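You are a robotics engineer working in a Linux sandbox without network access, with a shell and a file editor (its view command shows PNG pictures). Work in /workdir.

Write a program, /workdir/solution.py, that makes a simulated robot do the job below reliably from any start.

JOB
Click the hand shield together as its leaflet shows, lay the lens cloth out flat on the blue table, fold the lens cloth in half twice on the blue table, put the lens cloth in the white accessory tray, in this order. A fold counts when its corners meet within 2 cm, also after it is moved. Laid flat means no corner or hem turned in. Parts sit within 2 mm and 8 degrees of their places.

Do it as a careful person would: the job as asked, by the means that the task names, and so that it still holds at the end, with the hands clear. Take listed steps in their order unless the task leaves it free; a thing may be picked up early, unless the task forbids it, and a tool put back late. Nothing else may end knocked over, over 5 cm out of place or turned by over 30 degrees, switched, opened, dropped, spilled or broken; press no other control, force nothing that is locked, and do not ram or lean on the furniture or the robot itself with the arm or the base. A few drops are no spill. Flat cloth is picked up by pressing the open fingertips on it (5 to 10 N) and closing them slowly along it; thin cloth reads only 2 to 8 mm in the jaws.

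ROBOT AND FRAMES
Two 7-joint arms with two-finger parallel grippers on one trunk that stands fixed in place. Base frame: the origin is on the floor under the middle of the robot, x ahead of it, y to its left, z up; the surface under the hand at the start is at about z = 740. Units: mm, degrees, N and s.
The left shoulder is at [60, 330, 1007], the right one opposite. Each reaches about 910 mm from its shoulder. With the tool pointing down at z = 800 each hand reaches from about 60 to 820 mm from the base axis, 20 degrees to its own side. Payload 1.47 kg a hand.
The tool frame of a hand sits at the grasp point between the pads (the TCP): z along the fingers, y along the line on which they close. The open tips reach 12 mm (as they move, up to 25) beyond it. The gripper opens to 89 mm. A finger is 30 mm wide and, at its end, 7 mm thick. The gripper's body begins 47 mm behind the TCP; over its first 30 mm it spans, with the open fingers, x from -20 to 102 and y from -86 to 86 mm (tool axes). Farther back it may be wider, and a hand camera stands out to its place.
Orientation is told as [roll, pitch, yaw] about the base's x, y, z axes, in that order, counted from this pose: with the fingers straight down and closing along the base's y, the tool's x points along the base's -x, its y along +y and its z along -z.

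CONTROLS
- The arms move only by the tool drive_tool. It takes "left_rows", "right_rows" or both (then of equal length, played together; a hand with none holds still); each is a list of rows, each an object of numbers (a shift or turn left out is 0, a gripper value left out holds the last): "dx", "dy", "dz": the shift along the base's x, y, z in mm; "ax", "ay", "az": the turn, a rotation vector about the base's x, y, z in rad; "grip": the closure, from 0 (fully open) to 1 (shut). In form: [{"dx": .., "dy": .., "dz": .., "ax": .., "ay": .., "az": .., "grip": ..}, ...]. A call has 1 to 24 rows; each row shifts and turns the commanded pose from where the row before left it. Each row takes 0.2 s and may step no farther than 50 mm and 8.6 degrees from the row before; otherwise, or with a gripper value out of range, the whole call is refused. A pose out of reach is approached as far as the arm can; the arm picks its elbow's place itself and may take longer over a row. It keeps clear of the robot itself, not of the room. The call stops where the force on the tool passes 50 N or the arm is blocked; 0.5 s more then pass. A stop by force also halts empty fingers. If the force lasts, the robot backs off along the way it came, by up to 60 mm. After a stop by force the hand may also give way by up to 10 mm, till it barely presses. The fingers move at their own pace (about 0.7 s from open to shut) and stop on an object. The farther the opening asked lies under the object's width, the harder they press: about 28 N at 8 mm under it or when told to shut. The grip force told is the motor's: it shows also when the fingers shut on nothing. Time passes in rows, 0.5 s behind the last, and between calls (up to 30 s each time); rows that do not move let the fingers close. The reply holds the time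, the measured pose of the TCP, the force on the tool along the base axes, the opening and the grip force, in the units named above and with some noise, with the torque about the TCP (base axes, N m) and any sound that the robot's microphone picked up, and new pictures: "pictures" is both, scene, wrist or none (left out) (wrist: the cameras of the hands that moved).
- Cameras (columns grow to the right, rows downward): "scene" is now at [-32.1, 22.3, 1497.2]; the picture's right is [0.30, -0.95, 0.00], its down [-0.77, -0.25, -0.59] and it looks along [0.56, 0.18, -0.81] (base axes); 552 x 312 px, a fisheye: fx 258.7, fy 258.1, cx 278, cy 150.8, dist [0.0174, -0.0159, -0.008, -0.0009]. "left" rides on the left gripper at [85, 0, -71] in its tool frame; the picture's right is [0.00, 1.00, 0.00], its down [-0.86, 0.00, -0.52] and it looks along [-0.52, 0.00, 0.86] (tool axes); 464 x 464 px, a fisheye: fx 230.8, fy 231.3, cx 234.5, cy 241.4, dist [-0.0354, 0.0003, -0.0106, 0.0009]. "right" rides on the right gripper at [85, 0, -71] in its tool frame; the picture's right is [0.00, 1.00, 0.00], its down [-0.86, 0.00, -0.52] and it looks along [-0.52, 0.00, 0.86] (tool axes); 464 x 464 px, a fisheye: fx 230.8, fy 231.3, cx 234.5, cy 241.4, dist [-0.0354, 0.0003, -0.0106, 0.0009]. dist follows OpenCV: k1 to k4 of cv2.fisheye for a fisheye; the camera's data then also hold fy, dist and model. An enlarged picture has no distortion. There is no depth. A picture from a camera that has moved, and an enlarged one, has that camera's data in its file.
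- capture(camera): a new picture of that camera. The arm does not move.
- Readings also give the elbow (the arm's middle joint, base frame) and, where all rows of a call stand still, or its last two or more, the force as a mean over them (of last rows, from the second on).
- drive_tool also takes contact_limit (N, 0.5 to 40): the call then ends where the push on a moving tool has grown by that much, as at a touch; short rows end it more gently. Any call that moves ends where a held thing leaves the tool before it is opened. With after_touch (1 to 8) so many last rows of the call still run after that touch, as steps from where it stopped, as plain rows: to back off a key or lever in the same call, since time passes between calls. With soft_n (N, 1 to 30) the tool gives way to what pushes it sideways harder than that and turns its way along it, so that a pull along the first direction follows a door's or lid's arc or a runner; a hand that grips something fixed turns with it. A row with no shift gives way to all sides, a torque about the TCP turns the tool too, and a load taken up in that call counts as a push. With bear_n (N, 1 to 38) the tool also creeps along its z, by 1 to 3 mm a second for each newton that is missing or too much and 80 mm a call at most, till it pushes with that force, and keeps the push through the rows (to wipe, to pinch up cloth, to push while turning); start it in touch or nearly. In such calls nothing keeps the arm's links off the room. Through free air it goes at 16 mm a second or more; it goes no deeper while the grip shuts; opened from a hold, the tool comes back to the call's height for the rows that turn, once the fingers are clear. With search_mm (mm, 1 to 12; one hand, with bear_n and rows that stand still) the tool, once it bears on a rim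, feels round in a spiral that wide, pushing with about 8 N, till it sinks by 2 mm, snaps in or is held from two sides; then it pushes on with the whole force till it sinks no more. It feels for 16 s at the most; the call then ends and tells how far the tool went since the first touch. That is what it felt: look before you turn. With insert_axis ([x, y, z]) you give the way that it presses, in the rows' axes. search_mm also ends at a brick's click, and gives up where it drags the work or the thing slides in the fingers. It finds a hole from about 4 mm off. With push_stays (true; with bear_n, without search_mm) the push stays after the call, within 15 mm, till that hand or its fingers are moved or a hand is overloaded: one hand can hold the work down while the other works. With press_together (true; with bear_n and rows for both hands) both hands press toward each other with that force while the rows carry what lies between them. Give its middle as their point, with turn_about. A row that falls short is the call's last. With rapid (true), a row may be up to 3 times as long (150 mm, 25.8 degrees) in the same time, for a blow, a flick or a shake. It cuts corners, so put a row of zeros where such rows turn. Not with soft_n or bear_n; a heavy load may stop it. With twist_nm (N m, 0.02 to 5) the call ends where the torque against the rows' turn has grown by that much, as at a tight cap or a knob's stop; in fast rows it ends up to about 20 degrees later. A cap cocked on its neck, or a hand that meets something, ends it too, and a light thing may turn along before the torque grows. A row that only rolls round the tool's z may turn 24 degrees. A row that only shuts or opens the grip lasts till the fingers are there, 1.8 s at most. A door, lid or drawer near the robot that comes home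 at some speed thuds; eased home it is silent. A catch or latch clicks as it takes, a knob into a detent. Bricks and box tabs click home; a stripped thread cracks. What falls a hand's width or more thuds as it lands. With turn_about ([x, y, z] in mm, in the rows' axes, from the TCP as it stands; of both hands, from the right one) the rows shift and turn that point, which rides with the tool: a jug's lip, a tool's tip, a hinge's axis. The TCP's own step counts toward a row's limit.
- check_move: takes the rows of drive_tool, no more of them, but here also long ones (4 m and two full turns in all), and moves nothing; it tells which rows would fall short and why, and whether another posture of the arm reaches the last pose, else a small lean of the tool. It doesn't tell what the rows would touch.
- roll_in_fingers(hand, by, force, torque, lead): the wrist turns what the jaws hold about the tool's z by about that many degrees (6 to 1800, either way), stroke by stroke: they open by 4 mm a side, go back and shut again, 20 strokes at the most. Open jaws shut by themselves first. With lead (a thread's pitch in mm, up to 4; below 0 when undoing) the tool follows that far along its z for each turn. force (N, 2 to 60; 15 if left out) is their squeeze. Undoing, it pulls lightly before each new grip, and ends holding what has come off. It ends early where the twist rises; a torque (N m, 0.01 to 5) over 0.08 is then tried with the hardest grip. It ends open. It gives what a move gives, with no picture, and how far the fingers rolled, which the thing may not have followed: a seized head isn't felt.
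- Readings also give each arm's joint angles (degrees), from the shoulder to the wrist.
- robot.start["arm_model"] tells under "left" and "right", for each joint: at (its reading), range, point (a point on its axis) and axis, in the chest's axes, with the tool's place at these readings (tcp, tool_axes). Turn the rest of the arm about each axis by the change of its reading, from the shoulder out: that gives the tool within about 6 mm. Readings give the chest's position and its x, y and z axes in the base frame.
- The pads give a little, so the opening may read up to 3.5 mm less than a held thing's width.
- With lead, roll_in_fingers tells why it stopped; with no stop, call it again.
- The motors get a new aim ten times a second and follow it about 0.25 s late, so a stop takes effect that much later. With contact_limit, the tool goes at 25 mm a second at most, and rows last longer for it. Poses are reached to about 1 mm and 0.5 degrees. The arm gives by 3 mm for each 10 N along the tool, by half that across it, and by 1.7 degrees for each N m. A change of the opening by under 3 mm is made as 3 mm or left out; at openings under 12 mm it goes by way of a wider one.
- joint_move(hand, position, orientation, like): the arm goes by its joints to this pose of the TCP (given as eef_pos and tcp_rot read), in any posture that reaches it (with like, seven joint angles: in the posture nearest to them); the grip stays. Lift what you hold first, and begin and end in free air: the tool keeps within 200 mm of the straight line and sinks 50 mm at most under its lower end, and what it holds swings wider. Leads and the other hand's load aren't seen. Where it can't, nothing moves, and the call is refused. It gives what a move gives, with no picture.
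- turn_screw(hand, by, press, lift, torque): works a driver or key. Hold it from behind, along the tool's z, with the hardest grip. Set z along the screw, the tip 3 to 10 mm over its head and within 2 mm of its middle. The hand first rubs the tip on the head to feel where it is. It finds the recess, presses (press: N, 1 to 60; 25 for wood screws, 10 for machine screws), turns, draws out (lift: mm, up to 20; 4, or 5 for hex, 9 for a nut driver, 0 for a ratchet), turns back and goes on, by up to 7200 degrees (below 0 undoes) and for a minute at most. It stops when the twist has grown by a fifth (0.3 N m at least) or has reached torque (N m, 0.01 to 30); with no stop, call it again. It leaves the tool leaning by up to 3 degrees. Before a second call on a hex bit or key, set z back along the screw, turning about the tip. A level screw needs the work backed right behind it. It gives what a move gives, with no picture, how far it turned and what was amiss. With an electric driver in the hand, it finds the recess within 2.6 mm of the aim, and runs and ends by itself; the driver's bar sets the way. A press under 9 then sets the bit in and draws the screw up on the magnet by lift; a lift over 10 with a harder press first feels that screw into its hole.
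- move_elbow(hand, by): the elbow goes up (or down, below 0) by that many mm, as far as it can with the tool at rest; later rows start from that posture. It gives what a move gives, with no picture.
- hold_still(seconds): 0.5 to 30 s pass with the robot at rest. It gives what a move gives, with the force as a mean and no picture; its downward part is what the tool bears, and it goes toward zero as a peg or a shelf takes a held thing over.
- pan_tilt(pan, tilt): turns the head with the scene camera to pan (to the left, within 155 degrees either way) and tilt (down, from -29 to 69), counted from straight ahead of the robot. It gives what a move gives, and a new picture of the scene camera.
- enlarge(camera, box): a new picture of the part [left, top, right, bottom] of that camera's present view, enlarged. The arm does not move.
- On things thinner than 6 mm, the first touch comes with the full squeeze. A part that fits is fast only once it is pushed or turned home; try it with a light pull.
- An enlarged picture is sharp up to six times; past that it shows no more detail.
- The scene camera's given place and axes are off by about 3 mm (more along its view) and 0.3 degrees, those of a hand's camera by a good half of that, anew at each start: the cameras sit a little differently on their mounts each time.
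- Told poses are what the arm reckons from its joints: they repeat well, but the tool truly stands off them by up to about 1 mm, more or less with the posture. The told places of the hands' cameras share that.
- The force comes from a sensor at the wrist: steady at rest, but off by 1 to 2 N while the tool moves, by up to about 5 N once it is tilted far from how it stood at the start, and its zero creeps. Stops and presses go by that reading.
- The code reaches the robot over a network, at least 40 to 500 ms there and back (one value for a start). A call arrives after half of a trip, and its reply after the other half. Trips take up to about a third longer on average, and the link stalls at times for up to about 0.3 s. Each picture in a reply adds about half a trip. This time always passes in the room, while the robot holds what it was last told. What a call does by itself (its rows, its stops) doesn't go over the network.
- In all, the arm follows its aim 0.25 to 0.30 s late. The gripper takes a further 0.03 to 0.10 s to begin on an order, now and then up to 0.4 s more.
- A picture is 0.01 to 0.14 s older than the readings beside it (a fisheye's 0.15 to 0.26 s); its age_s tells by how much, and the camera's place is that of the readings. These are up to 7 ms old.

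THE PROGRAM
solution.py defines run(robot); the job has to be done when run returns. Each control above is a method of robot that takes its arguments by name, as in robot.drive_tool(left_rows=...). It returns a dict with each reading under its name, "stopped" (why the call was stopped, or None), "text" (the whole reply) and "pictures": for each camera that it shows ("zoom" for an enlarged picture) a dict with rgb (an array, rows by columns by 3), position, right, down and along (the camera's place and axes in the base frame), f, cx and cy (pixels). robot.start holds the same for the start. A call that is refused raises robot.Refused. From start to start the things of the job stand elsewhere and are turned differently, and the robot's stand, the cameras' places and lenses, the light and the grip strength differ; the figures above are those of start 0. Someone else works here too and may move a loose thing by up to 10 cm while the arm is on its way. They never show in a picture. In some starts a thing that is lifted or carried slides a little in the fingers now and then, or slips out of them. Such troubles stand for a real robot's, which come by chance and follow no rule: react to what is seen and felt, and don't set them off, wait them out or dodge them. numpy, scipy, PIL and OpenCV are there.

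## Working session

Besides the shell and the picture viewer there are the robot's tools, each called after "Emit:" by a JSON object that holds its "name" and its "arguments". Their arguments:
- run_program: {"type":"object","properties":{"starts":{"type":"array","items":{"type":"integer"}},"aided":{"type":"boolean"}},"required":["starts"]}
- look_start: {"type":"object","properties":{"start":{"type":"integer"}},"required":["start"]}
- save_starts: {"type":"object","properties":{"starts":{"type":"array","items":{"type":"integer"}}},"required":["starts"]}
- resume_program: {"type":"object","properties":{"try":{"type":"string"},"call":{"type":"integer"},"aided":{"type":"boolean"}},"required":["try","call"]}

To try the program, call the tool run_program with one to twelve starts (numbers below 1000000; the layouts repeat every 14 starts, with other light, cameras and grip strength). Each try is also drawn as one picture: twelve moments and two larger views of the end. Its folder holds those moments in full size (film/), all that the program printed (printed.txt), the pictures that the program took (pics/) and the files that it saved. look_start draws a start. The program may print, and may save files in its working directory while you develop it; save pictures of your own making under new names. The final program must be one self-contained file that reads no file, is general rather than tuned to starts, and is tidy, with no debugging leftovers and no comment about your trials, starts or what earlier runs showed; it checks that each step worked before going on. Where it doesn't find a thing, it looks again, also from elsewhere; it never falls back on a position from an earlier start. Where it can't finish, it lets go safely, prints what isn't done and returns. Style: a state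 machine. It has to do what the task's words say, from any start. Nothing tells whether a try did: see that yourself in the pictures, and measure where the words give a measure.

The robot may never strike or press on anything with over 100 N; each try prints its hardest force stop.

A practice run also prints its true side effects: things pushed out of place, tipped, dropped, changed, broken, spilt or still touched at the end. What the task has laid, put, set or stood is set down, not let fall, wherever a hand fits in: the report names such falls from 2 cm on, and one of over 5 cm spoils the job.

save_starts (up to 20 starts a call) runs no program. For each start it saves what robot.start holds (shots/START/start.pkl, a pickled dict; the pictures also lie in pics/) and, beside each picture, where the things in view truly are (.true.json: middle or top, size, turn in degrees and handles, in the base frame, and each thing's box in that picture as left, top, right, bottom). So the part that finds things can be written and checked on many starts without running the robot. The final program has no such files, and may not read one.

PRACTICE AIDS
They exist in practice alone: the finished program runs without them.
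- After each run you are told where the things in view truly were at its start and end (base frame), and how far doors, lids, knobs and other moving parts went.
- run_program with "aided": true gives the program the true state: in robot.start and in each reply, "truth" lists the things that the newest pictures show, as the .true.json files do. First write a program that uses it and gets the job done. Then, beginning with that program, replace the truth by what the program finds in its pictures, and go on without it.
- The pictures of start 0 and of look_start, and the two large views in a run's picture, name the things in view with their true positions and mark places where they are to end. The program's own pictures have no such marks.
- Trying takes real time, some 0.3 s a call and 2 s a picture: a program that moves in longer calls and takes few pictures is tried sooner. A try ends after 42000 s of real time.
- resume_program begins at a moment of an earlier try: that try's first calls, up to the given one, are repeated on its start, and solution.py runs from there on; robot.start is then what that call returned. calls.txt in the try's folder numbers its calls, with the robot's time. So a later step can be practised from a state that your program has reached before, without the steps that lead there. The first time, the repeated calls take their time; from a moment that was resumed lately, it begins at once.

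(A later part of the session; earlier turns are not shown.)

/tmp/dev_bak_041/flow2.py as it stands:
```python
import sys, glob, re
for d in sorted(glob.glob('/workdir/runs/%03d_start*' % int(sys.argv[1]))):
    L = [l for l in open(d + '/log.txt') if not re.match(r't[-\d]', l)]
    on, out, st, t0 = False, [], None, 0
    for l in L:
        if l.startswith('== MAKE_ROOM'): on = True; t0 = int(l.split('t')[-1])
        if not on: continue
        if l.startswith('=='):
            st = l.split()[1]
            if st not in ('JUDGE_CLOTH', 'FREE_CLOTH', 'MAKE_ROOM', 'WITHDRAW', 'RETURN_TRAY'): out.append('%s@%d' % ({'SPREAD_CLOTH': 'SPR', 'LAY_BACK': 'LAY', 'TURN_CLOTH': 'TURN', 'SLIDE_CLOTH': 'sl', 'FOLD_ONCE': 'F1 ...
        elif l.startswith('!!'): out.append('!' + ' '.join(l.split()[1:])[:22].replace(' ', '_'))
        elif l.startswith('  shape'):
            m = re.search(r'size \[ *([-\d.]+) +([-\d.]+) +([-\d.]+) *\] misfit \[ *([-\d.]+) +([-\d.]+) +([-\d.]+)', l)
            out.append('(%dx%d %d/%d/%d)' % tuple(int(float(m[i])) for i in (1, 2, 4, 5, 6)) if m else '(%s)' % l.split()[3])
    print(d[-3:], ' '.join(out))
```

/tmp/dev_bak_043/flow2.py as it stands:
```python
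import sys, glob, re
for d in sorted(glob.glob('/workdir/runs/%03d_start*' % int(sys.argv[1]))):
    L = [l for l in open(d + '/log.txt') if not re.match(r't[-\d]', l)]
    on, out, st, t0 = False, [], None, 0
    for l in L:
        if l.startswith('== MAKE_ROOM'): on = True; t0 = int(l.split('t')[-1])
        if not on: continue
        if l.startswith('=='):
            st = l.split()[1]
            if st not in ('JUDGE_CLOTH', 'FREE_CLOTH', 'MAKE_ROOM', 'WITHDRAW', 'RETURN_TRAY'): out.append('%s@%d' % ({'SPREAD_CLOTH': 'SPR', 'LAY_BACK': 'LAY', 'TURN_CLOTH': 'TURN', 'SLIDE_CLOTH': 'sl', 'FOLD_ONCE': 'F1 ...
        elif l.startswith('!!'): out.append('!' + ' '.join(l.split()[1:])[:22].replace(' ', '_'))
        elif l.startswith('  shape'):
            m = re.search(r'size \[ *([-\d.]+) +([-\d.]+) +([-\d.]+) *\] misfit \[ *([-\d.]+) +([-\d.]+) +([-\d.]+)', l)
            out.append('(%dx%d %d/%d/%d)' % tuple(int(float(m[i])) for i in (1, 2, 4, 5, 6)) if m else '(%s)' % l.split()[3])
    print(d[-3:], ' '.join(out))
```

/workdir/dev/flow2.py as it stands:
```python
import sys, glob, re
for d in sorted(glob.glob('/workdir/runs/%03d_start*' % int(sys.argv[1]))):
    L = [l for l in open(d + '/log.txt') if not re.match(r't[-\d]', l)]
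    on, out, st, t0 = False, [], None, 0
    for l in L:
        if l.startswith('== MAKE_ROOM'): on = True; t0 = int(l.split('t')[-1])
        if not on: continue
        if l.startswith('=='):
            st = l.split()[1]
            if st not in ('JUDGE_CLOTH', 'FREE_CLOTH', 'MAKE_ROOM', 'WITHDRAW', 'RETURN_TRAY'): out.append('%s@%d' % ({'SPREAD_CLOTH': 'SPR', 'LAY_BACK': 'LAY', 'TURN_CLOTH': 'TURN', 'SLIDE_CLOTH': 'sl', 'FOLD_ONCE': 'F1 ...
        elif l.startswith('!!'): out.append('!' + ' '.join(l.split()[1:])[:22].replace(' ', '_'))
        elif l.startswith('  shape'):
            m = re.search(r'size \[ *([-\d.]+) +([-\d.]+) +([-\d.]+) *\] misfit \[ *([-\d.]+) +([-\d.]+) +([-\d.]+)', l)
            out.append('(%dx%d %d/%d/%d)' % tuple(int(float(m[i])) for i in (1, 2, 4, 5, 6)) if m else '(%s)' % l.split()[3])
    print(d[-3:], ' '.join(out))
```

```bash
cd /workdir; cat > dev/v59.py <<'EOF'
import sys, glob, json, numpy as np
for f in sorted(glob.glob('/workdir/runs/%s_start*/fold.jsonl' % sys.argv[1])):
    print(f.split('/')[-2]); k0 = None; line = ''
    for r in map(json.loads, open(f)):
        k = np.array(r['k']); A = max(np.linalg.norm(a - b) for a in k for b in k); tag = r['tag']
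        size = ''
        if r['rect']:
            c = np.array(r['rect']); U = (c[3] - c[0]) / np.linalg.norm(c[3] - c[0]); V = np.array([-U[1], U[0]])
            size = '%.0fx%.0f %s' % (np.linalg.norm(c[3] - c[0]), np.linalg.norm(c[1] - c[0]), np.round(r['misfit']).astype(int))
        if tag == 'flat': print('  flat t%.0f open %.2f' % (r['t'], r['open']), size, 'z', k[:, 2].round().astype(int), 'pic', r['pic'])
        elif tag == 'strip':
            k0, U0, V0 = k, U, V
            print('    strip', r['ok'], size, 'L-T', [(round((k[i + 2] - k[i])[:2] @ U), round((k[i + 2] - k[i])[:2] @ V)) for i in (0, 1)], 'z', k[:, 2].round().astype(int), 'pic', r['pic'])
        elif tag == 'down': line = '    o%d' % r['o']
        elif tag in ('gather', 'pinched', 'hung'):
            m = (k - k0)[:, :2] @ U0
            line += (' | %.0f %.0f %.0f %.0f' % (m[0], -m[1], m[2], -m[3]) if tag != 'hung' else ' | hung') + (' w%s' % r['w'] if r['w'][0] < 30 else '')
            if tag == 'hung': print(line)
        else:
            d = k - k[1]
            print('    %s t%.0f ALL %.0f' % (tag, r['t'], A), 'ok' if r['ok'] else 'NO', size, 'sc', r.get('scatter'), 'curl', r.get('curl'), 'rel', [tuple(x) for x in np.c_[d[:, :2], k[:, 2]].round().astype(int).tolist()], 'top', r['top'], 'pic', r['pic'])
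EOF
python3 dev/v59.py 059
```

```text
059_start160
  flat t836 open 0.96 292x294 [6 7 5] z [ 6 11  3 10] pic 69
    strip True 299x148 [11  1  5] L-T [(0, -2), (3, -3)] z [11 14  6  1] pic 70
    o75 | 22 18 22 19 | 39 32 26 30 w[8.4, 6.4] | 37 31 25 28 w[2.8, 2.8] | hung w[2.8, 2.8]
    packet t939 ALL 83 NO 166x157 [23 21 12] sc 21.0 curl 0.9 rel [(-17, -6, 11), (0, 0, 1), (-54, -63, 3), (-21, -13, 6)] top 21.0 pic 73
  flat t1186 open 0.96 295x292 [4 2 4] z [ 3  1  1 12] pic 89
    strip False 297x143 [ 6  7 13] L-T [(-3, -2), (-3, -4)] z [8 1 3 1] pic 90
059_start162
  flat t408 open 0.99 297x292 [6 3 5] z [ 1 15  1  5] pic 42
    strip True 297x152 [10  6  9] L-T [(8, 1), (13, -28)] z [ 1 14  1  1] pic 43
    o75 | 25 15 25 10 | 36 28 29 17 w[9.6, 9.2] | 33 43 26 21 w[3.0, 3.0] | hung w[3.0, 3.0]
    packet t496 ALL 98 NO 157x178 [29 22 15] sc None curl None rel [(-45, -44, 1), (0, 0, 1), (-62, -72, 1), (-61, -77, 1)] top 28.0 pic 45
  flat t1577 open 0.95 289x293 [9 7 7] z [3 6 3 6] pic 136
    strip True 300x151 [8 4 4] L-T [(-10, -8), (-7, 0)] z [3 6 1 1] pic 137
    o75 | 24 18 24 17 | 36 35 37 27 w[10.0, 9.2] | 48 37 44 28 w[3.0, 3.0] | hung w[3.0, 3.0]
    packet t1665 ALL 11 ok 153x150 [5 2 5] sc 12.3 curl 0.0 rel [(1, 2, 7), (0, 0, 1), (-8, -1, 2), (-3, -4, 2)] top 13.0 pic 140
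    stowed t1703 ALL 10 ok 148x147 [4 3 5] sc 11.9 curl 0.0 rel [(-4, 6, 12), (0, 0, 5), (6, 6, 10), (2, 2, 6)] top 22.0 pic 142
059_start163
  flat t508 open 0.98 295x289 [5 3 5] z [6 1 6 9] pic 59
    strip True 300x149 [8 2 2] L-T [(-10, -3), (-4, -1)] z [7 1 2 1] pic 60
    o79 | 25 16 25 17 | 39 32 38 29 w[9.2, 9.7] | 46 44 40 34 w[2.4, 3.2] | hung w[2.4, 3.2]
    packet t594 ALL 34 NO 157x159 [16  9  8] sc 10.7 curl 0.1 rel [(8, 24, 7), (0, 0, 1), (-5, 25, 3), (-7, -6, 1)] top 23.0 pic 63
059_start164
  flat t422 open 0.99 297x292 [5 3 4] z [1 1 1 6] pic 47
    strip True 298x149 [4 2 3] L-T [(-2, -4), (-2, -4)] z [1 3 1 1] pic 48
    o71 | 22 16 21 16 | 34 25 30 24 w[6.0, 8.0] | 31 33 26 31 w[2.8, 2.8] | hung w[2.8, 2.8]
    packet t506 ALL 33 NO 155x157 [12  5  4] sc 30.8 curl 0.0 rel [(-12, -12, 2), (0, 0, 4), (-23, -23, 1), (-3, -6, 4)] top 17.0 pic 51
  flat t746 open 0.98 296x289 [6 3 4] z [ 4 10  1  5] pic 70
    strip True 299x144 [12  9  9] L-T [(-9, -7), (-5, -2)] z [6 9 1 1] pic 71
    o79 | 28 23 28 24 | 37 36 36 32 w[9.2, 11.2] | 37 37 36 32 w[2.4, 9.6] | hung w[2.4, 8.8]
    packet t826 ALL 55 NO 163x152 [19  6  9] sc 37.9 curl 0.0 rel [(5, 22, 2), (0, 0, 1), (-24, -11, 4), (-19, -28, 4)] top 26.0 pic 74
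  flat t1160 open 0.97 296x290 [9 4 4] z [1 1 1 9] pic 105
    strip True 296x147 [8 3 5] L-T [(-5, -1), (0, 1)] z [5 6 5 5] pic 106
    o75 | 29 20 29 22 | 43 31 43 34 w[8.0, 6.4] | 47 35 49 37 w[2.8, 3.2] | hung w[2.8, 3.2]
    packet t1241 ALL 18 NO 145x151 [12  7  4] sc 18.8 curl 0.0 rel [(-10, -11, 5), (0, 0, 1), (-8, -8, 5), (0, 4, 1)] top 28.0 pic 109
    stowed t1276 ALL 26 NO 148x157 [9 9 8] sc 23.8 curl 2.1 rel [(-5, 25, 11), (0, 0, 10), (-13, 19, 9), (-3, 2, 10)] top 35.0 pic 111
059_start166
  flat t512 open 0.99 299x292 [6 4 6] z [2 1 5 3] pic 56
    strip True 300x148 [7 1 4] L-T [(-6, -1), (-5, -5)] z [2 1 1 1] pic 57
    o71 | 24 17 24 18 | 32 28 32 23 w[7.9, 6.1] | 33 36 27 30 w[3.2, 2.9] | hung w[3.2, 2.9]
    packet t607 ALL 24 NO 154x150 [8 4 5] sc 24.2 curl 0.0 rel [(-10, -2, 2), (0, 0, 1), (-23, -7, 2), (-7, -6, 1)] top 23.0 pic 60
    stowed t644 ALL 13 NO 141x151 [ 9 11 10] sc 16.8 curl 0.1 rel [(-6, 6, 10), (0, 0, 10), (6, 11, 13), (-1, 4, 10)] top 46.0 pic 62
  flat t1099 open 0.95 296x293 [7 4 4] z [2 8 6 1] pic 95
    strip False 308x145 [12  7  7] L-T [(-9, -15), (-9, 0)] z [2 7 1 1] pic 96
  flat t1656 open 0.96 298x292 [6 3 3] z [1 1 1 1] pic 142
    strip True 299x148 [ 4  2 10] L-T [(-8, -3), (-4, -2)] z [2 1 4 1] pic 143
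    o75 | 23 19 22 19 | 37 29 36 29 w[7.6, 8.3] | 44 33 41 31 w[3.2, 3.2] | hung w[3.2, 3.2]
    packet t1750 ALL 13 ok 154x149 [4 1 4] sc 10.6 curl 0.0 rel [(4, 0, 6), (0, 0, 4), (-6, -2, 8), (-6, -7, 3)] top 13.0 pic 146
    stowed t1786 ALL 12 ok 152x150 [5 4 3] sc 13.6 curl 0.0 rel [(-7, 6, 12), (0, 0, 9), (4, 7, 12), (4, 6, 8)] top 25.0 pic 148
059_start167
  flat t493 open 0.98 297x291 [9 3 2] z [1 1 1 1] pic 51
    strip False 300x147 [15  3  4] L-T [(8, 5), (10, -8)] z [2 1 1 7] pic 52
  flat t1601 open 0.96 293x288 [6 3 4] z [13  6  9  1] pic 144
    strip True 296x147 [6 4 6] L-T [(-13, 0), (-4, -1)] z [17  5  1  5] pic 145
    o75 | 20 18 20 19 | 39 29 34 24 w[7.0, 8.5] | 42 34 35 25 w[3.3, 3.7] | hung w[3.3, 3.7]
    packet t1688 ALL 53 NO 152x153 [11  6 11] sc 46.4 curl 7.4 rel [(8, 4, 18), (0, 0, 2), (-12, 5, 1), (-28, -31, 1)] top 27.0 pic 148
059_start168
  flat t416 open 0.98 298x293 [7 5 3] z [1 8 1 1] pic 44
    strip True 300x148 [6 2 5] L-T [(-6, -4), (-4, -1)] z [3 8 4 1] pic 45
    o75 | 22 17 22 18 | 37 31 36 29 w[7.6, 8.8] | 39 37 35 34 w[2.8, 3.6] | hung w[2.8, 3.6]
    packet t506 ALL 17 NO 150x152 [8 3 5] sc 17.0 curl 0.0 rel [(4, 8, 4), (0, 0, 1), (-7, 0, 7), (-8, -3, 1)] top 24.0 pic 48
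    stowed t539 ALL 28 NO 149x153 [ 9  7 16] sc 21.7 curl 2.1 rel [(-3, 22, 10), (0, 0, 5), (2, 27, 11), (6, 6, 8)] top 35.0 pic 50
  flat t1091 open 0.96 295x287 [6 4 5] z [ 1  1  8 17] pic 98
    strip True 297x147 [13  3  8] L-T [(1, 2), (8, -2)] z [1 1 1 1] pic 99
    o75 | 21 20 20 19 | 32 29 32 25 w[8.8, 8.8] | 29 33 28 26 w[2.8, 2.8] | hung w[2.8, 2.8]
    packet t1177 ALL 24 ok 153x151 [8 2 4] sc 10.3 curl 0.0 rel [(-15, -3, 7), (0, 0, 8), (-14, -2, 4), (-22, -10, 5)] top 20.0 pic 102
    stowed t1213 ALL 21 NO 153x147 [11  4  3] sc 15.2 curl 0.0 rel [(7, 2, 11), (0, 0, 12), (12, 7, 8), (18, 9, 7)] top 33.0 pic 104
059_start170
  flat t571 open 0.98 295x291 [6 4 4] z [ 1 10  1  3] pic 57
    strip True 299x148 [7 3 3] L-T [(-8, -8), (-7, -2)] z [1 8 1 1] pic 58
    o71 | 21 19 21 14 | 33 30 34 24 w[8.8, 8.1] | 31 36 34 29 w[2.3, 2.9] | hung w[2.3, 2.9]
    packet t655 ALL 19 NO 152x156 [11  5  3] sc 19.1 curl 0.0 rel [(-8, -6, 4), (0, 0, 1), (-14, -13, 3), (-4, -9, 3)] top 22.0 pic 61
    stowed t690 ALL 27 NO 146x146 [10  7 10] sc 21.2 curl 0.0 rel [(0, 19, 10), (0, 0, 5), (14, 23, 9), (3, 6, 8)] top 38.0 pic 63
  flat t1214 open 0.95 297x288 [7 7 5] z [1 8 1 2] pic 108
    strip True 300x147 [10  4  6] L-T [(-11, -8), (-11, -2)] z [2 6 6 1] pic 109
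    o71 | 21 17 21 18 | 31 30 31 26 w[8.5, 10.8] | 42 35 37 26 w[2.0, 3.2] | hung w[2.0, 3.2]
    packet t1296 ALL 16 NO 151x150 [18  6  5] sc 15.9 curl 0.0 rel [(7, 3, 4), (0, 0, 1), (-8, -2, 7), (-3, -3, 1)] top 27.0 pic 112
    stowed t1330 ALL 20 NO 149x146 [22 12  7] sc 15.6 curl 0.0 rel [(4, 0, 7), (0, 0, 5), (19, 4, 10), (6, 4, 5)] top 31.0 pic 114
059_start171
  flat t546 open 0.97 297x292 [6 4 5] z [ 1  8 13  1] pic 50
    strip True 299x149 [10  2  3] L-T [(-5, -4), (-3, -3)] z [1 8 1 1] pic 51
    o71 | 22 15 22 17 | 35 25 32 27 w[8.4, 7.7] | 29 32 28 32 w[2.8, 2.8] | hung w[2.8, 2.8]
    packet t645 ALL 31 NO 159x157 [21  8  2] sc 25.2 curl 0.0 rel [(-16, -6, 1), (0, 0, 1), (-27, -15, 1), (-5, -2, 1)] top 23.0 pic 54
  flat t1095 open 0.96 298x291 [11  5  4] z [ 8  5 23  1] pic 91
    strip True 297x148 [6 4 5] L-T [(-8, -6), (-6, -3)] z [8 8 1 5] pic 92
    o79 | 25 20 25 20 | 42 32 40 29 w[8.0, 5.9] | 54 31 45 30 w[2.1, 4.5] | hung w[2.1, 3.1]
    packet t1197 ALL 25 NO 154x155 [14  9 10] sc 10.6 curl 0.0 rel [(3, 20, 11), (0, 0, 1), (-3, 22, 1), (-3, -2, 1)] top 22.0 pic 95
    stowed t1239 ALL 23 NO 147x159 [18  9  5] sc 13.3 curl 0.0 rel [(-7, -15, 16), (0, 0, 5), (1, -15, 5), (1, 3, 5)] top 36.0 pic 97
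```

```bash
cd /workdir; python3 dev/flow2.py 059 | cut -c1-900
```

```text
160 (0.16) SPR@25 !no_corner_trails_withi (245x101 26/18/12) SPR@74 (120x182 33/21/26) !the_cloth_is_still_dou (123x199 26/22/17) SPR@150 (0.27) !the_cloth_is_still_dou (0.28) SPR@242 (232x246 26/17/22) (272x265 22/6/24) LAY@391 (208x264 10/5/22) sl@440 (298x262 16/7/22) TURN@452 (282x284 14/14/15) sl@520 (292x294 6/7/5) F1@534 (299x148 11/1/5) F2@582 (166x157 23/21/12) !the_quarters_do_not_li (167x156 23/21/13) SPR@643 !no_corner_trails_withi (153x139 53/46/44) SPR@685 (0.43) (280x265 21/15/23) sl@809 (284x257 24/14/22) LAY@820 (224x292 7/2/6) sl@870 (295x292 4/2/4) F1@884 (297x143 6/7/13) !the_halves_do_not_lie_ (297x143 6/7/12) SPR@932 (155x206 55/39/34) !the_cloth_is_still_dou (161x215 49/36/35) SPR@1007 (196x198 65/50/27) (232x230 13/6/12) LAY@1118 (210x260 16/11/8) sl@1171 (294x257 24/9/9) TURN@1184 (242x287 9/9/21) sl@1237 (267x286 9/8/13) LAY@1248 (204x291 25/24/14) sl@1313 (293x
161 (110x168 61/50/23) SPR@22 (0.34) !the_corner_lies_too_cl (127x215 49/32/23) SPR@104 !more_than_one_corner_t (310x162 87/69/31) SPR@157 !more_than_one_corner_t (135x270 58/44/41) SPR@221 (258x219 19/9/13) (257x255 6/3/20) sl@315 (260x253 5/3/19) LAY@324 (205x264 10/5/6) sl@373 (297x261 4/2/10) TURN@383 (253x294 6/9/11) sl@424 (261x293 7/4/5) LAY@434 (181x293 5/2/7) sl@470 (268x293 10/3/6) LAY@480 (182x291 6/3/4) sl@524 (264x290 11/2/5) TURN@536 (272x234 9/7/19) LAY@579 (205x221 16/7/5) sl@626 (297x221 33/11/13) SPR@636 !more_than_one_corner_t (0.27) SPR@693 !more_than_one_corner_t (251x150 41/23/27) SPR@757 (173x237 63/46/44) (150x223 57/39/41) SPR@843 (0.41) (266x253 23/10/27) sl@946 (264x251 22/10/23) LAY@954 (201x290 11/7/10) sl@989 (296x292 17/3/5) LAY@999 (193x294 12/4/3) sl@1041 (297x291 12/4/3) TURN@1053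 (284x283 19/9/12) sl@1087 (288x290 21/7/7) LAY@1096 (204x282 52/36/6) SPR@
162 (92x217 30/18/24) SPR@24 (0.43) (254x292 8/4/9) sl@135 (254x290 9/4/8) LAY@145 (211x295 15/10/9) sl@199 (297x292 6/3/5) F1@214 (297x152 10/6/9) F2@257 (157x178 29/22/15) !the_quarters_do_not_li (157x178 29/22/16) SPR@304 !more_than_one_corner_t (262x131 68/53/32) SPR@370 !more_than_one_corner_t (257x104 14/21/31) SPR@426 !no_corner_trails_withi (203x98 20/17/27) SPR@463 (124x208 13/17/26) !the_cloth_is_still_dou (0.36) SPR@548 (129x246 78/63/31) !the_cloth_is_still_dou (0.32) SPR@613 !more_than_one_corner_t (242x135 48/35/30) SPR@688 !more_than_one_corner_t (147x251 30/40/53) SPR@759 (134x231 42/40/30) !the_corner_lies_too_cl (130x239 41/44/33) SPR@857 !no_corner_trails_withi (0.18) SPR@904 (0.38) (254x294 25/7/5) sl@1019 (253x292 27/10/3) LAY@1028 (222x292 4/2/3) sl@1071 (297x292 14/4/3) LAY@1084 (206x289 7/4/5) sl@1132 (299x290 13/5/4) TURN@1145 (272x290 40/30/25) sl@1202 (291x294 
163 (83x194 33/21/27) SPR@19 !more_than_one_corner_t (255x123 56/45/35) SPR@73 (0.34) (270x269 18/14/18) sl@164 (276x266 26/16/16) LAY@175 (224x291 12/5/8) sl@217 (295x289 5/3/5) F1@228 (300x149 8/2/2) F2@266 (157x159 16/9/8) !the_quarters_do_not_li (157x159 16/9/8) SPR@319 (144x241 67/52/40) !the_corner_lies_too_cl (143x234 64/49/32) SPR@405 !more_than_one_corner_t (128x231 53/36/25) SPR@485 (102x254 27/21/23) !the_cloth_is_still_dou (99x259 28/21/21) SPR@556 (0.41) (215x224 30/19/24) LAY@649 (199x238 19/11/12) sl@689 (289x233 13/7/15) TURN@699 (222x254 9/12/24) sl@744 (245x266 16/11/21) sl@753 (248x280 15/17/6) LAY@764 (215x287 26/5/11) sl@803 (294x286 26/6/9) LAY@814 (208x275 31/12/12) sl@859 (294x281 31/7/9) TURN@870 (252x291 21/13/45) sl@931 (252x285 18/8/34) LAY@940 (208x288 4/3/4) sl@981 (287x288 19/5/8) SPR@990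 (204x233 50/52/41) (250x288 17/7/7) sl@1107 (250x286 18/8/8) LAY@1116
164 (114x196 31/22/28) SPR@18 (162x275 75/59/46) (253x294 6/2/8) sl@125 (253x293 7/4/7) LAY@133 (218x294 9/5/4) sl@171 (302x292 8/3/5) sl@182 (297x292 5/3/4) F1@193 (298x149 4/2/3) F2@230 (155x157 12/5/4) !the_quarters_do_not_li (155x157 12/5/4) SPR@282 !no_corner_trails_withi (123x125 39/27/18) SPR@319 !the_cloth_is_not_in_vi (120x113 29/23/17) SPR@349 (0.30) (277x245 30/17/11) sl@449 (284x246 35/23/10) LAY@456 (218x283 14/11/9) sl@496 (227x286 16/13/9) sl@507 (296x289 6/3/4) F1@517 (299x144 12/9/9) F2@549 (163x152 19/6/9) !the_quarters_do_not_li (163x151 19/6/9) SPR@602 !no_corner_trails_withi (208x177 35/19/23) SPR@639 !no_corner_trails_withi (169x168 56/41/32) SPR@684 !more_than_one_corner_t (0.34) SPR@738 (0.44) (258x290 17/10/6) LAY@828 (211x292 7/2/6) sl@867 (297x292 11/3/5) LAY@876 (208x294 7/3/5) sl@919 (296x290 9/4/4) F1@931 (296x147 8/3/5) F2@969 (145x151 12/7/4) STOW@1012 !th
165 (154x115 47/38/24) SPR@24 (0.32) !the_cloth_is_not_in_vi (123x234 25/44/25) SPR@115 !no_corner_trails_withi (0.31) SPR@155 (0.39) (223x253 7/4/10) sl@263 (224x248 7/3/9) LAY@273 (199x229 16/11/12) sl@310 (296x238 13/6/12) TURN@323 (264x286 15/6/12) sl@366 (266x292 10/7/14) LAY@375 (176x292 10/6/18) sl@432 (283x290 23/12/6) LAY@444 (189x289 10/6/17) sl@490 (276x289 25/8/8) TURN@501 (291x250 5/3/14) sl@538 (288x251 7/4/11) LAY@548 (208x257 7/4/9) sl@589 (297x250 4/2/9) SPR@599 (0.47) (250x250 22/9/8) LAY@707 (219x255 8/3/2) sl@747 (296x252 7/4/4) TURN@758 (229x276 18/13/29) sl@806 (260x284 9/7/29) LAY@816 (184x289 11/5/17) sl@870 (270x288 17/9/9) LAY@883 (176x290 12/6/12) sl@939 (271x288 20/10/9) TURN@952 (288x267 11/6/18) sl@997 (284x277 22/12/9) LAY@1007 (192x282 22/12/7) sl@1065 (294x281 41/26/10) SPR@1076 (0.46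) (246x254 32/10/15) LAY@1184 (208x262 9/7/10) sl@1240 (294x263 6/6/3) T
166 (114x175 45/44/33) SPR@26 (0.47) (253x288 9/4/24) sl@150 (252x289 9/5/13) LAY@160 (231x291 11/4/9) sl@201 (299x292 6/4/6) F1@213 (300x148 7/1/4) F2@254 (154x150 8/4/5) STOW@308 !the_cloth_does_not_lie (152x160 10/14/11) SPR@354 (138x181 37/26/34) !the_cloth_is_still_dou (143x187 43/31/55) SPR@446 !no_corner_trails_withi (160x138 43/32/19) SPR@493 (0.29) (0.25) SPR@597 !the_fingers_have_not_c (0.26) SPR@614 (145x235 62/46/39) (252x292 36/16/6) LAY@744 (225x293 6/3/5) sl@786 (296x293 7/4/4) F1@800 (308x145 12/7/7) !the_halves_do_not_lie_ (307x145 11/6/7) SPR@842 (149x212 58/41/31) !the_corner_lies_too_cl (145x210 46/29/31) SPR@936 (129x243 53/36/29) !the_cloth_is_still_dou (134x247 40/29/31) SPR@1022 !no_corner_trails_withi (243x147 47/34/24) SPR@1060 !no_corner_trails_withi (206x114 34/20/19) SPR@1104 !more_than_one_corner_t (257x105 19/13/32) SPR@1178 (0.40) (284x266 22/15/21) sl@129
167 (71x183 16/18/23) SPR@24 (0.38) (250x261 19/15/25) LAY@135 (220x258 7/4/20) sl@175 (297x282 31/18/7) TURN@186 (293x289 7/5/8) sl@241 (291x292 7/5/7) LAY@252 (194x291 4/3/3) sl@291 (297x291 9/3/2) F1@303 (300x147 15/3/4) !the_halves_do_not_lie_ (300x147 15/3/4) SPR@344 (0.22) !the_cloth_is_still_dou (0.23) SPR@423 !more_than_one_corner_t (228x136 50/40/63) SPR@497 (0.25) (0.33) SPR@607 (132x240 65/47/48) !the_corner_lies_too_cl (132x218 54/43/53) SPR@701 (0.46) (252x235 17/9/33) LAY@803 (218x259 17/6/7) sl@839 (293x249 7/5/9) TURN@851 (251x284 9/6/11) sl@894 (255x289 7/7/10) LAY@904 (204x286 26/17/4) sl@944 (297x288 33/18/5) TURN@957 (265x281 6/8/13) sl@1011 (280x288 10/9/11) LAY@1020 (189x287 11/7/14) sl@1071 (287x290 25/17/9) LAY@1081 (183x290 26/11/6) sl@1129 (274x286 34/14/5) SPR@1139 (0.48) (259x277 20/5/12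) sl@1256 (259x285 20/9/5) LAY@1266 (202x276 18/10/17) sl@1321 (294x283 14
168 (112x184 30/31/38) SPR@21 (0.46) (252x294 26/4/6) LAY@113 (212x294 7/4/4) sl@153 (298x293 7/5/3) F1@165 (300x148 6/2/5) F2@206 (150x152 8/3/5) STOW@255 !the_cloth_does_not_lie (159x163 11/7/16) SPR@295 (144x190 49/38/36) (180x213 73/53/36) SPR@404 (111x248 59/45/68) !the_cloth_is_still_dou (0.31) SPR@480 (102x235 32/19/18) !the_cloth_is_still_dou (99x239 28/14/19) SPR@551 (114x230 66/53/41) (252x221 20/10/12) sl@651 (252x220 22/11/12) LAY@661 (219x270 14/11/9) sl@701 (296x263 23/18/8) TURN@711 (266x259 16/11/23) sl@769 (265x286 21/21/32) sl@778 (268x292 17/15/28) LAY@787 (209x288 5/3/4) sl@828 (295x287 6/4/5) F1@840 (297x147 13/3/8) F2@881 (153x151 8/2/4) STOW@926 !the_cloth_does_not_lie (164x159 12/4/6) SPR@969 (130x234 12/15/38) !the_corner_lies_too_cl (138x249 22/16/27) SPR@1049 (110x262 32/26/25) !the_cloth_is_still_dou (111x260 44/31/29) SPR@1116 !more_than_one_corner_t (233x128
169 (114x191 20/21/25) SPR@26 (166x219 51/36/47) (144x288 73/61/53) SPR@152 (140x228 48/36/39) (265x259 38/24/37) sl@268 (268x264 37/22/39) LAY@278 !stopped_in_row_8_(righ (152x112 29/18/14) SPR@319 (116x176 43/32/25) !the_cloth_is_still_dou (104x183 44/35/32) SPR@385 !no_corner_trails_withi (226x95 25/18/25) SPR@432 (136x241 48/36/41) !the_cloth_is_still_dou (136x269 54/41/43) SPR@516 (126x217 62/58/44) !the_cloth_is_still_dou (0.29) SPR@599 (106x242 47/42/28) !the_cloth_is_still_dou (109x240 50/43/27) SPR@673 (0.39) (268x248 44/33/22) sl@779 (264x250 44/31/34) LAY@789 (220x264 18/9/9) sl@832 (294x259 19/13/13) TURN@844 (267x293 13/4/11) sl@889 (265x293 11/6/7) LAY@899 (199x288 7/4/7) sl@942 (274x288 14/7/6) LAY@954 (185x290 9/7/9) sl@1002 (282x287 18/15/7) TURN@1014 (268x276 14/23/15) sl@1066 (267x284 21/25/19)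 LAY@1076 (196x271 23/17/15) sl@1119 (272x278 29/16/11) SPR@1130 (0.46) (235
170 (102x195 34/28/30) SPR@20 (228x169 69/56/22) (238x283 20/10/18) sl@121 (244x272 21/13/42) LAY@130 (208x284 7/3/5) sl@179 (296x286 10/4/5) sl@191 (294x290 11/6/3) LAY@200 (226x109 42/26/28) SPR@245 (0.32) (251x260 27/17/16) sl@338 (255x258 27/16/14) LAY@346 (223x288 16/5/3) sl@386 (295x291 6/4/4) F1@397 (299x148 7/3/3) F2@435 (152x156 11/5/3) STOW@481 !the_cloth_does_not_lie (155x155 10/5/11) SPR@522 (188x244 44/37/38) (242x213 31/21/25) SPR@616 !the_cloth_has_slipped_ (0.34) SPR@701 !more_than_one_corner_t (0.34) SPR@750 !more_than_one_corner_t (183x123 29/17/33) SPR@810 (98x239 1/18/29) !the_cloth_is_still_dou (116x247 24/32/26) SPR@876 (184x205 70/59/33) (252x281 15/5/6) sl@978 (250x286 15/4/4) LAY@987 (214x290 6/4/5) sl@1030 (297x288 7/7/5) F1@1040 (300x147 10/4/6) F2@1074 (151x150 18/6/5) STOW@1122 !the_cloth_does_not_lie (159x154 22/13/6) SPR@1164 !no_corner_trails_withi (117x12
171 (0.27) SPR@25 (175x252 65/47/37) (169x267 65/51/55) SPR@142 (0.41) (239x284 17/10/11) sl@256 (239x277 17/11/11) LAY@267 (225x293 6/2/3) sl@315 (297x292 6/4/5) F1@329 (299x149 10/2/3) F2@375 (159x157 21/8/2) !the_quarters_do_not_li (159x157 21/8/2) SPR@434 (131x223 54/42/14) !the_cloth_is_still_dou (136x235 69/56/31) SPR@527 !no_corner_trails_withi (188x105 29/18/15) SPR@577 (213x254 92/76/34) (237x229 29/14/46) LAY@700 (210x233 19/10/30) sl@746 (289x227 11/5/24) TURN@758 (219x277 27/19/38) sl@809 (252x288 17/9/25) LAY@821 (218x290 10/4/4) sl@865 (298x291 11/5/4) F1@878 (297x148 6/4/5) F2@924 (154x155 14/9/10) STOW@980 !the_cloth_does_not_lie (158x169 20/9/5) SPR@1030 !no_corner_trails_withi (266x153 74/57/28) SPR@1080 (115x222 47/36/35) !the_cloth_is_still_dou (123x229 45/33/41) SPR@1163 (132x235 49/41/15) !the_cloth_is_still_dou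 (135x241 49/46/26) SPR@1242 (130x243 56/41/35) (125x26
```

```bash
cd /workdir/dev; ls -tr *.py | tr '\n' ' '; echo; for f in $(ls -tr e[0-9]*.py); do echo "$f: $(grep -o '^ *def [a-z_0-9]*' $f | awk '{print $2}' | tr '\n' ' ' | cut -c1-200) $(grep -m2 '^#' $f | tr '\n' ' '| cut -c1-150)"; done; ls ../runs | cut -c1-3 | uniq -c | awk '{printf "%s:%s ", $2, $1}'; ls /workdir; ls /workdir/*.md /workdir/dev/*.md /workdir/dev/*.txt 2>/dev/null
```

```text
e1.py mont.py e2.py base.py e3.py off.py ident.py e4.py cl.py e5.py e6.py e7.py chk.py cl2.py ov.py clear.py e8.py shape.py e9.py t1.py cl3.py sh2.py e10.py e11.py e12.py e13.py e14.py e15.py t2.py e16.py e17.py f2.py t3.py e18.py cal.py a1.py ids.py sv.py edges.py v1.py v2.py v3.py v4.py v6.py v5.py v7.py v8.py v9.py core_old.py t4.py v10.py v11.py v12.py v13.py v14.py v15.py v16.py v17.py t5.py t6.py t7.py asm_029.py vis_029.py core_029.py t8.py t9.py t10.py t11.py t12.py t13.py top_asm.py asm_only_032.py e20.py t20.py e21.py fold.py v18.py v19.py v20.py v21.py cloth0_037.py fold_037.py core_037.py v22.py e22.py v23.py v24.py pv.py v25.py v26.py v27.py cloth_038.py cloth0_038.py e23.py v28.py fake.py flow.py v29.py sv2.py v31.py v30.py t22.py e24.py v32.py v33.py v34.py v35.py v36.py v40.py v41.py core.py tray.py e25.py v42.py v43.py v44.py v45.py v46.py vis.py asm.py v47.py v48.py v49.py v50.py e26.py v51.py flow2.py v52.py v53.py v54.py res.py v55.py v56.py v57.py v58.py cloth_044.py cloth0_044.py top_044.py fx.py e27.py e28.py cloth_058.py cloth0_058.py cloth0.py cloth.py top.py dbg.py e29.py t21.py v59.py 
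e1.py: run  
e2.py: run  
e3.py: look run  
e4.py: yellow overhead cloth_exp asm_exp run  
e5.py: run  
e6.py: run  
e7.py: run  
e8.py: run  
e9.py: flatten run  
e10.py: fold_one both fold_two both run  
e11.py: fold_one both fold_two both rub hem_look run  
e12.py: fold_one both fold_two both rub hem_look run  
e13.py: trial run  
e14.py: reach_of pinch fold_two both run  
e15.py: reach_of pinch fold_one both fold_two both carry run  
e16.py: reach_of pinch fold_one both hem_at fold_two both carry run  
e17.py: reach_of corners run  
e18.py: run  
e20.py: resumed run report  
e21.py: resumed run report  
e22.py: next_part survey_board make_room fold_once fold_again run  
e23.py: true_corners next_part survey_board fold_once run  
e24.py: true_k next_part survey_board fold_once fold_again trials look run  
e25.py: true_k note_k fold_once fold_again hang stow_cloth spread_cloth run  
e26.py: true_k note_k catch next_part survey_board fold_once fold_again trials tidy stow_cloth spread_cloth run  
e27.py: run  
e28.py: ext wide shot run  
e29.py: true_k note_k gather spy _q fold_once fold_again hang stow_cloth spread_cloth run  
002:1 003:1 004:3 006:1 007:2 008:10 009:12 010:1 011:12 012:1 013:12 014:1 015:1 016:1 017:1 018:1 019:1 020:1 021:1 022:1 023:1 024:8 025:8 026:4 027:6 028:6 029:6 030:8 031:8 032:8 033:1 034:1 035:1 036:1 037:1 038:12 039:12 040:12 041:12 042:1 043:1 044:12 045:1 046:1 047:1 048:1 049:1 050:1 051:1 052:1 053:1 054:1 055:1 056:1 057:1 058:1 059:12 NOTES.md
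__pycache__
dev
pics
runs
shots
solution.py
start0
/workdir/dev/home_in.txt
```

```bash
cd /workdir; cat dev/pv.py; python3 dev/pv.py 4 130 0.7 059:162:139 059:166:145 059:164:50 059:166:59 059:168:101 059:171:53 059:163:62 059:170:60
```

```text
# plan views of saved looks: pv.py cols half step  run:start:picnum[@u,v] ...
import sys, glob, pickle, re; sys.path[:0] = ['/workdir', '/workdir/dev']
import solution as S; S.log = lambda *a: None
from solution import *
from PIL import Image
np.set_printoptions(suppress=True, precision=1, linewidth=200)
def zone_in(d):
    for l in open(d + '/log.txt'):
        if l.startswith('zone'): return np.array([float(x) for x in re.findall(r'[-\d.]+', l)])
    k = int(d.split('start')[-1]) % 14
    return np.array((320, 322.5) if k in (0, 2, 3, 6, 9, 10) else (370, 122.5) if k in (7, 11) else (370, 172.5))
def load(spec):
    r, s, n = spec.split(':'); d = f'/workdir/runs/{int(r):03d}_start{s}'
    f = glob.glob(f'{d}/p_{int(n):03d}_*.pkl')[0]; return (*pickle.load(open(f, 'rb')), zone_in(d), f)
def corners_of(T):
    t = next((t for t in T or [] if t['name'] == 'lens cloth'), None)
    return None if t is None else np.array(t['own_corners'])
def view(spec, half, step, mark=True):
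    spec, _, c = spec.partition('@'); pic, pos, axes, op, T, o, f = load(spec)
    if c == 'raw': im = cv2.resize(pic['rgb'], (int(2 * half / step) + 1,) * 2); P = None
    else:
        c = o + [float(x) for x in c.split(',')] if c else on_plane(pic, np.array(pic['rgb'].shape[1::-1]) / 2, TABLE)[:2] if pic.get('model') != 'fisheye' else o + [160, 170]
        P = Plan(pic, c, half, TABLE + 2, step); im = P.rgb.copy()
    K = corners_of(T)
    if mark and K is not None and P:
        for i, k in enumerate(K):
            q = P.cell(on_plane(pic, project(pic, k), TABLE + 2)).astype(int); cv2.circle(im, tuple(map(int, q)), 2, [(255, 0, 0), (0, 160, 0), (0, 0, 255), (200, 0, 200)][i], -1)
    if P: im = np.ascontiguousarray(im[::-1, ::-1])
    cv2.putText(im, spec, (3, 14), 0, 0.45, (0, 0, 0), 1); return im
def tile(ims, cols):
    h, w = max(i.shape[0] for i in ims), max(i.shape[1] for i in ims); out = np.zeros((-(-len(ims) // cols) * h, cols * w, 3), np.uint8)
    for n, im in enumerate(ims): out[n // cols * h:n // cols * h + im.shape[0], n % cols * w:n % cols * w + im.shape[1]] = im
    Image.fromarray(out).save('/workdir/pics/m.png')
if __name__ == '__main__':
    tile([view(s, float(sys.argv[2]), float(sys.argv[3])) for s in sys.argv[4:]], int(sys.argv[1]))
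```

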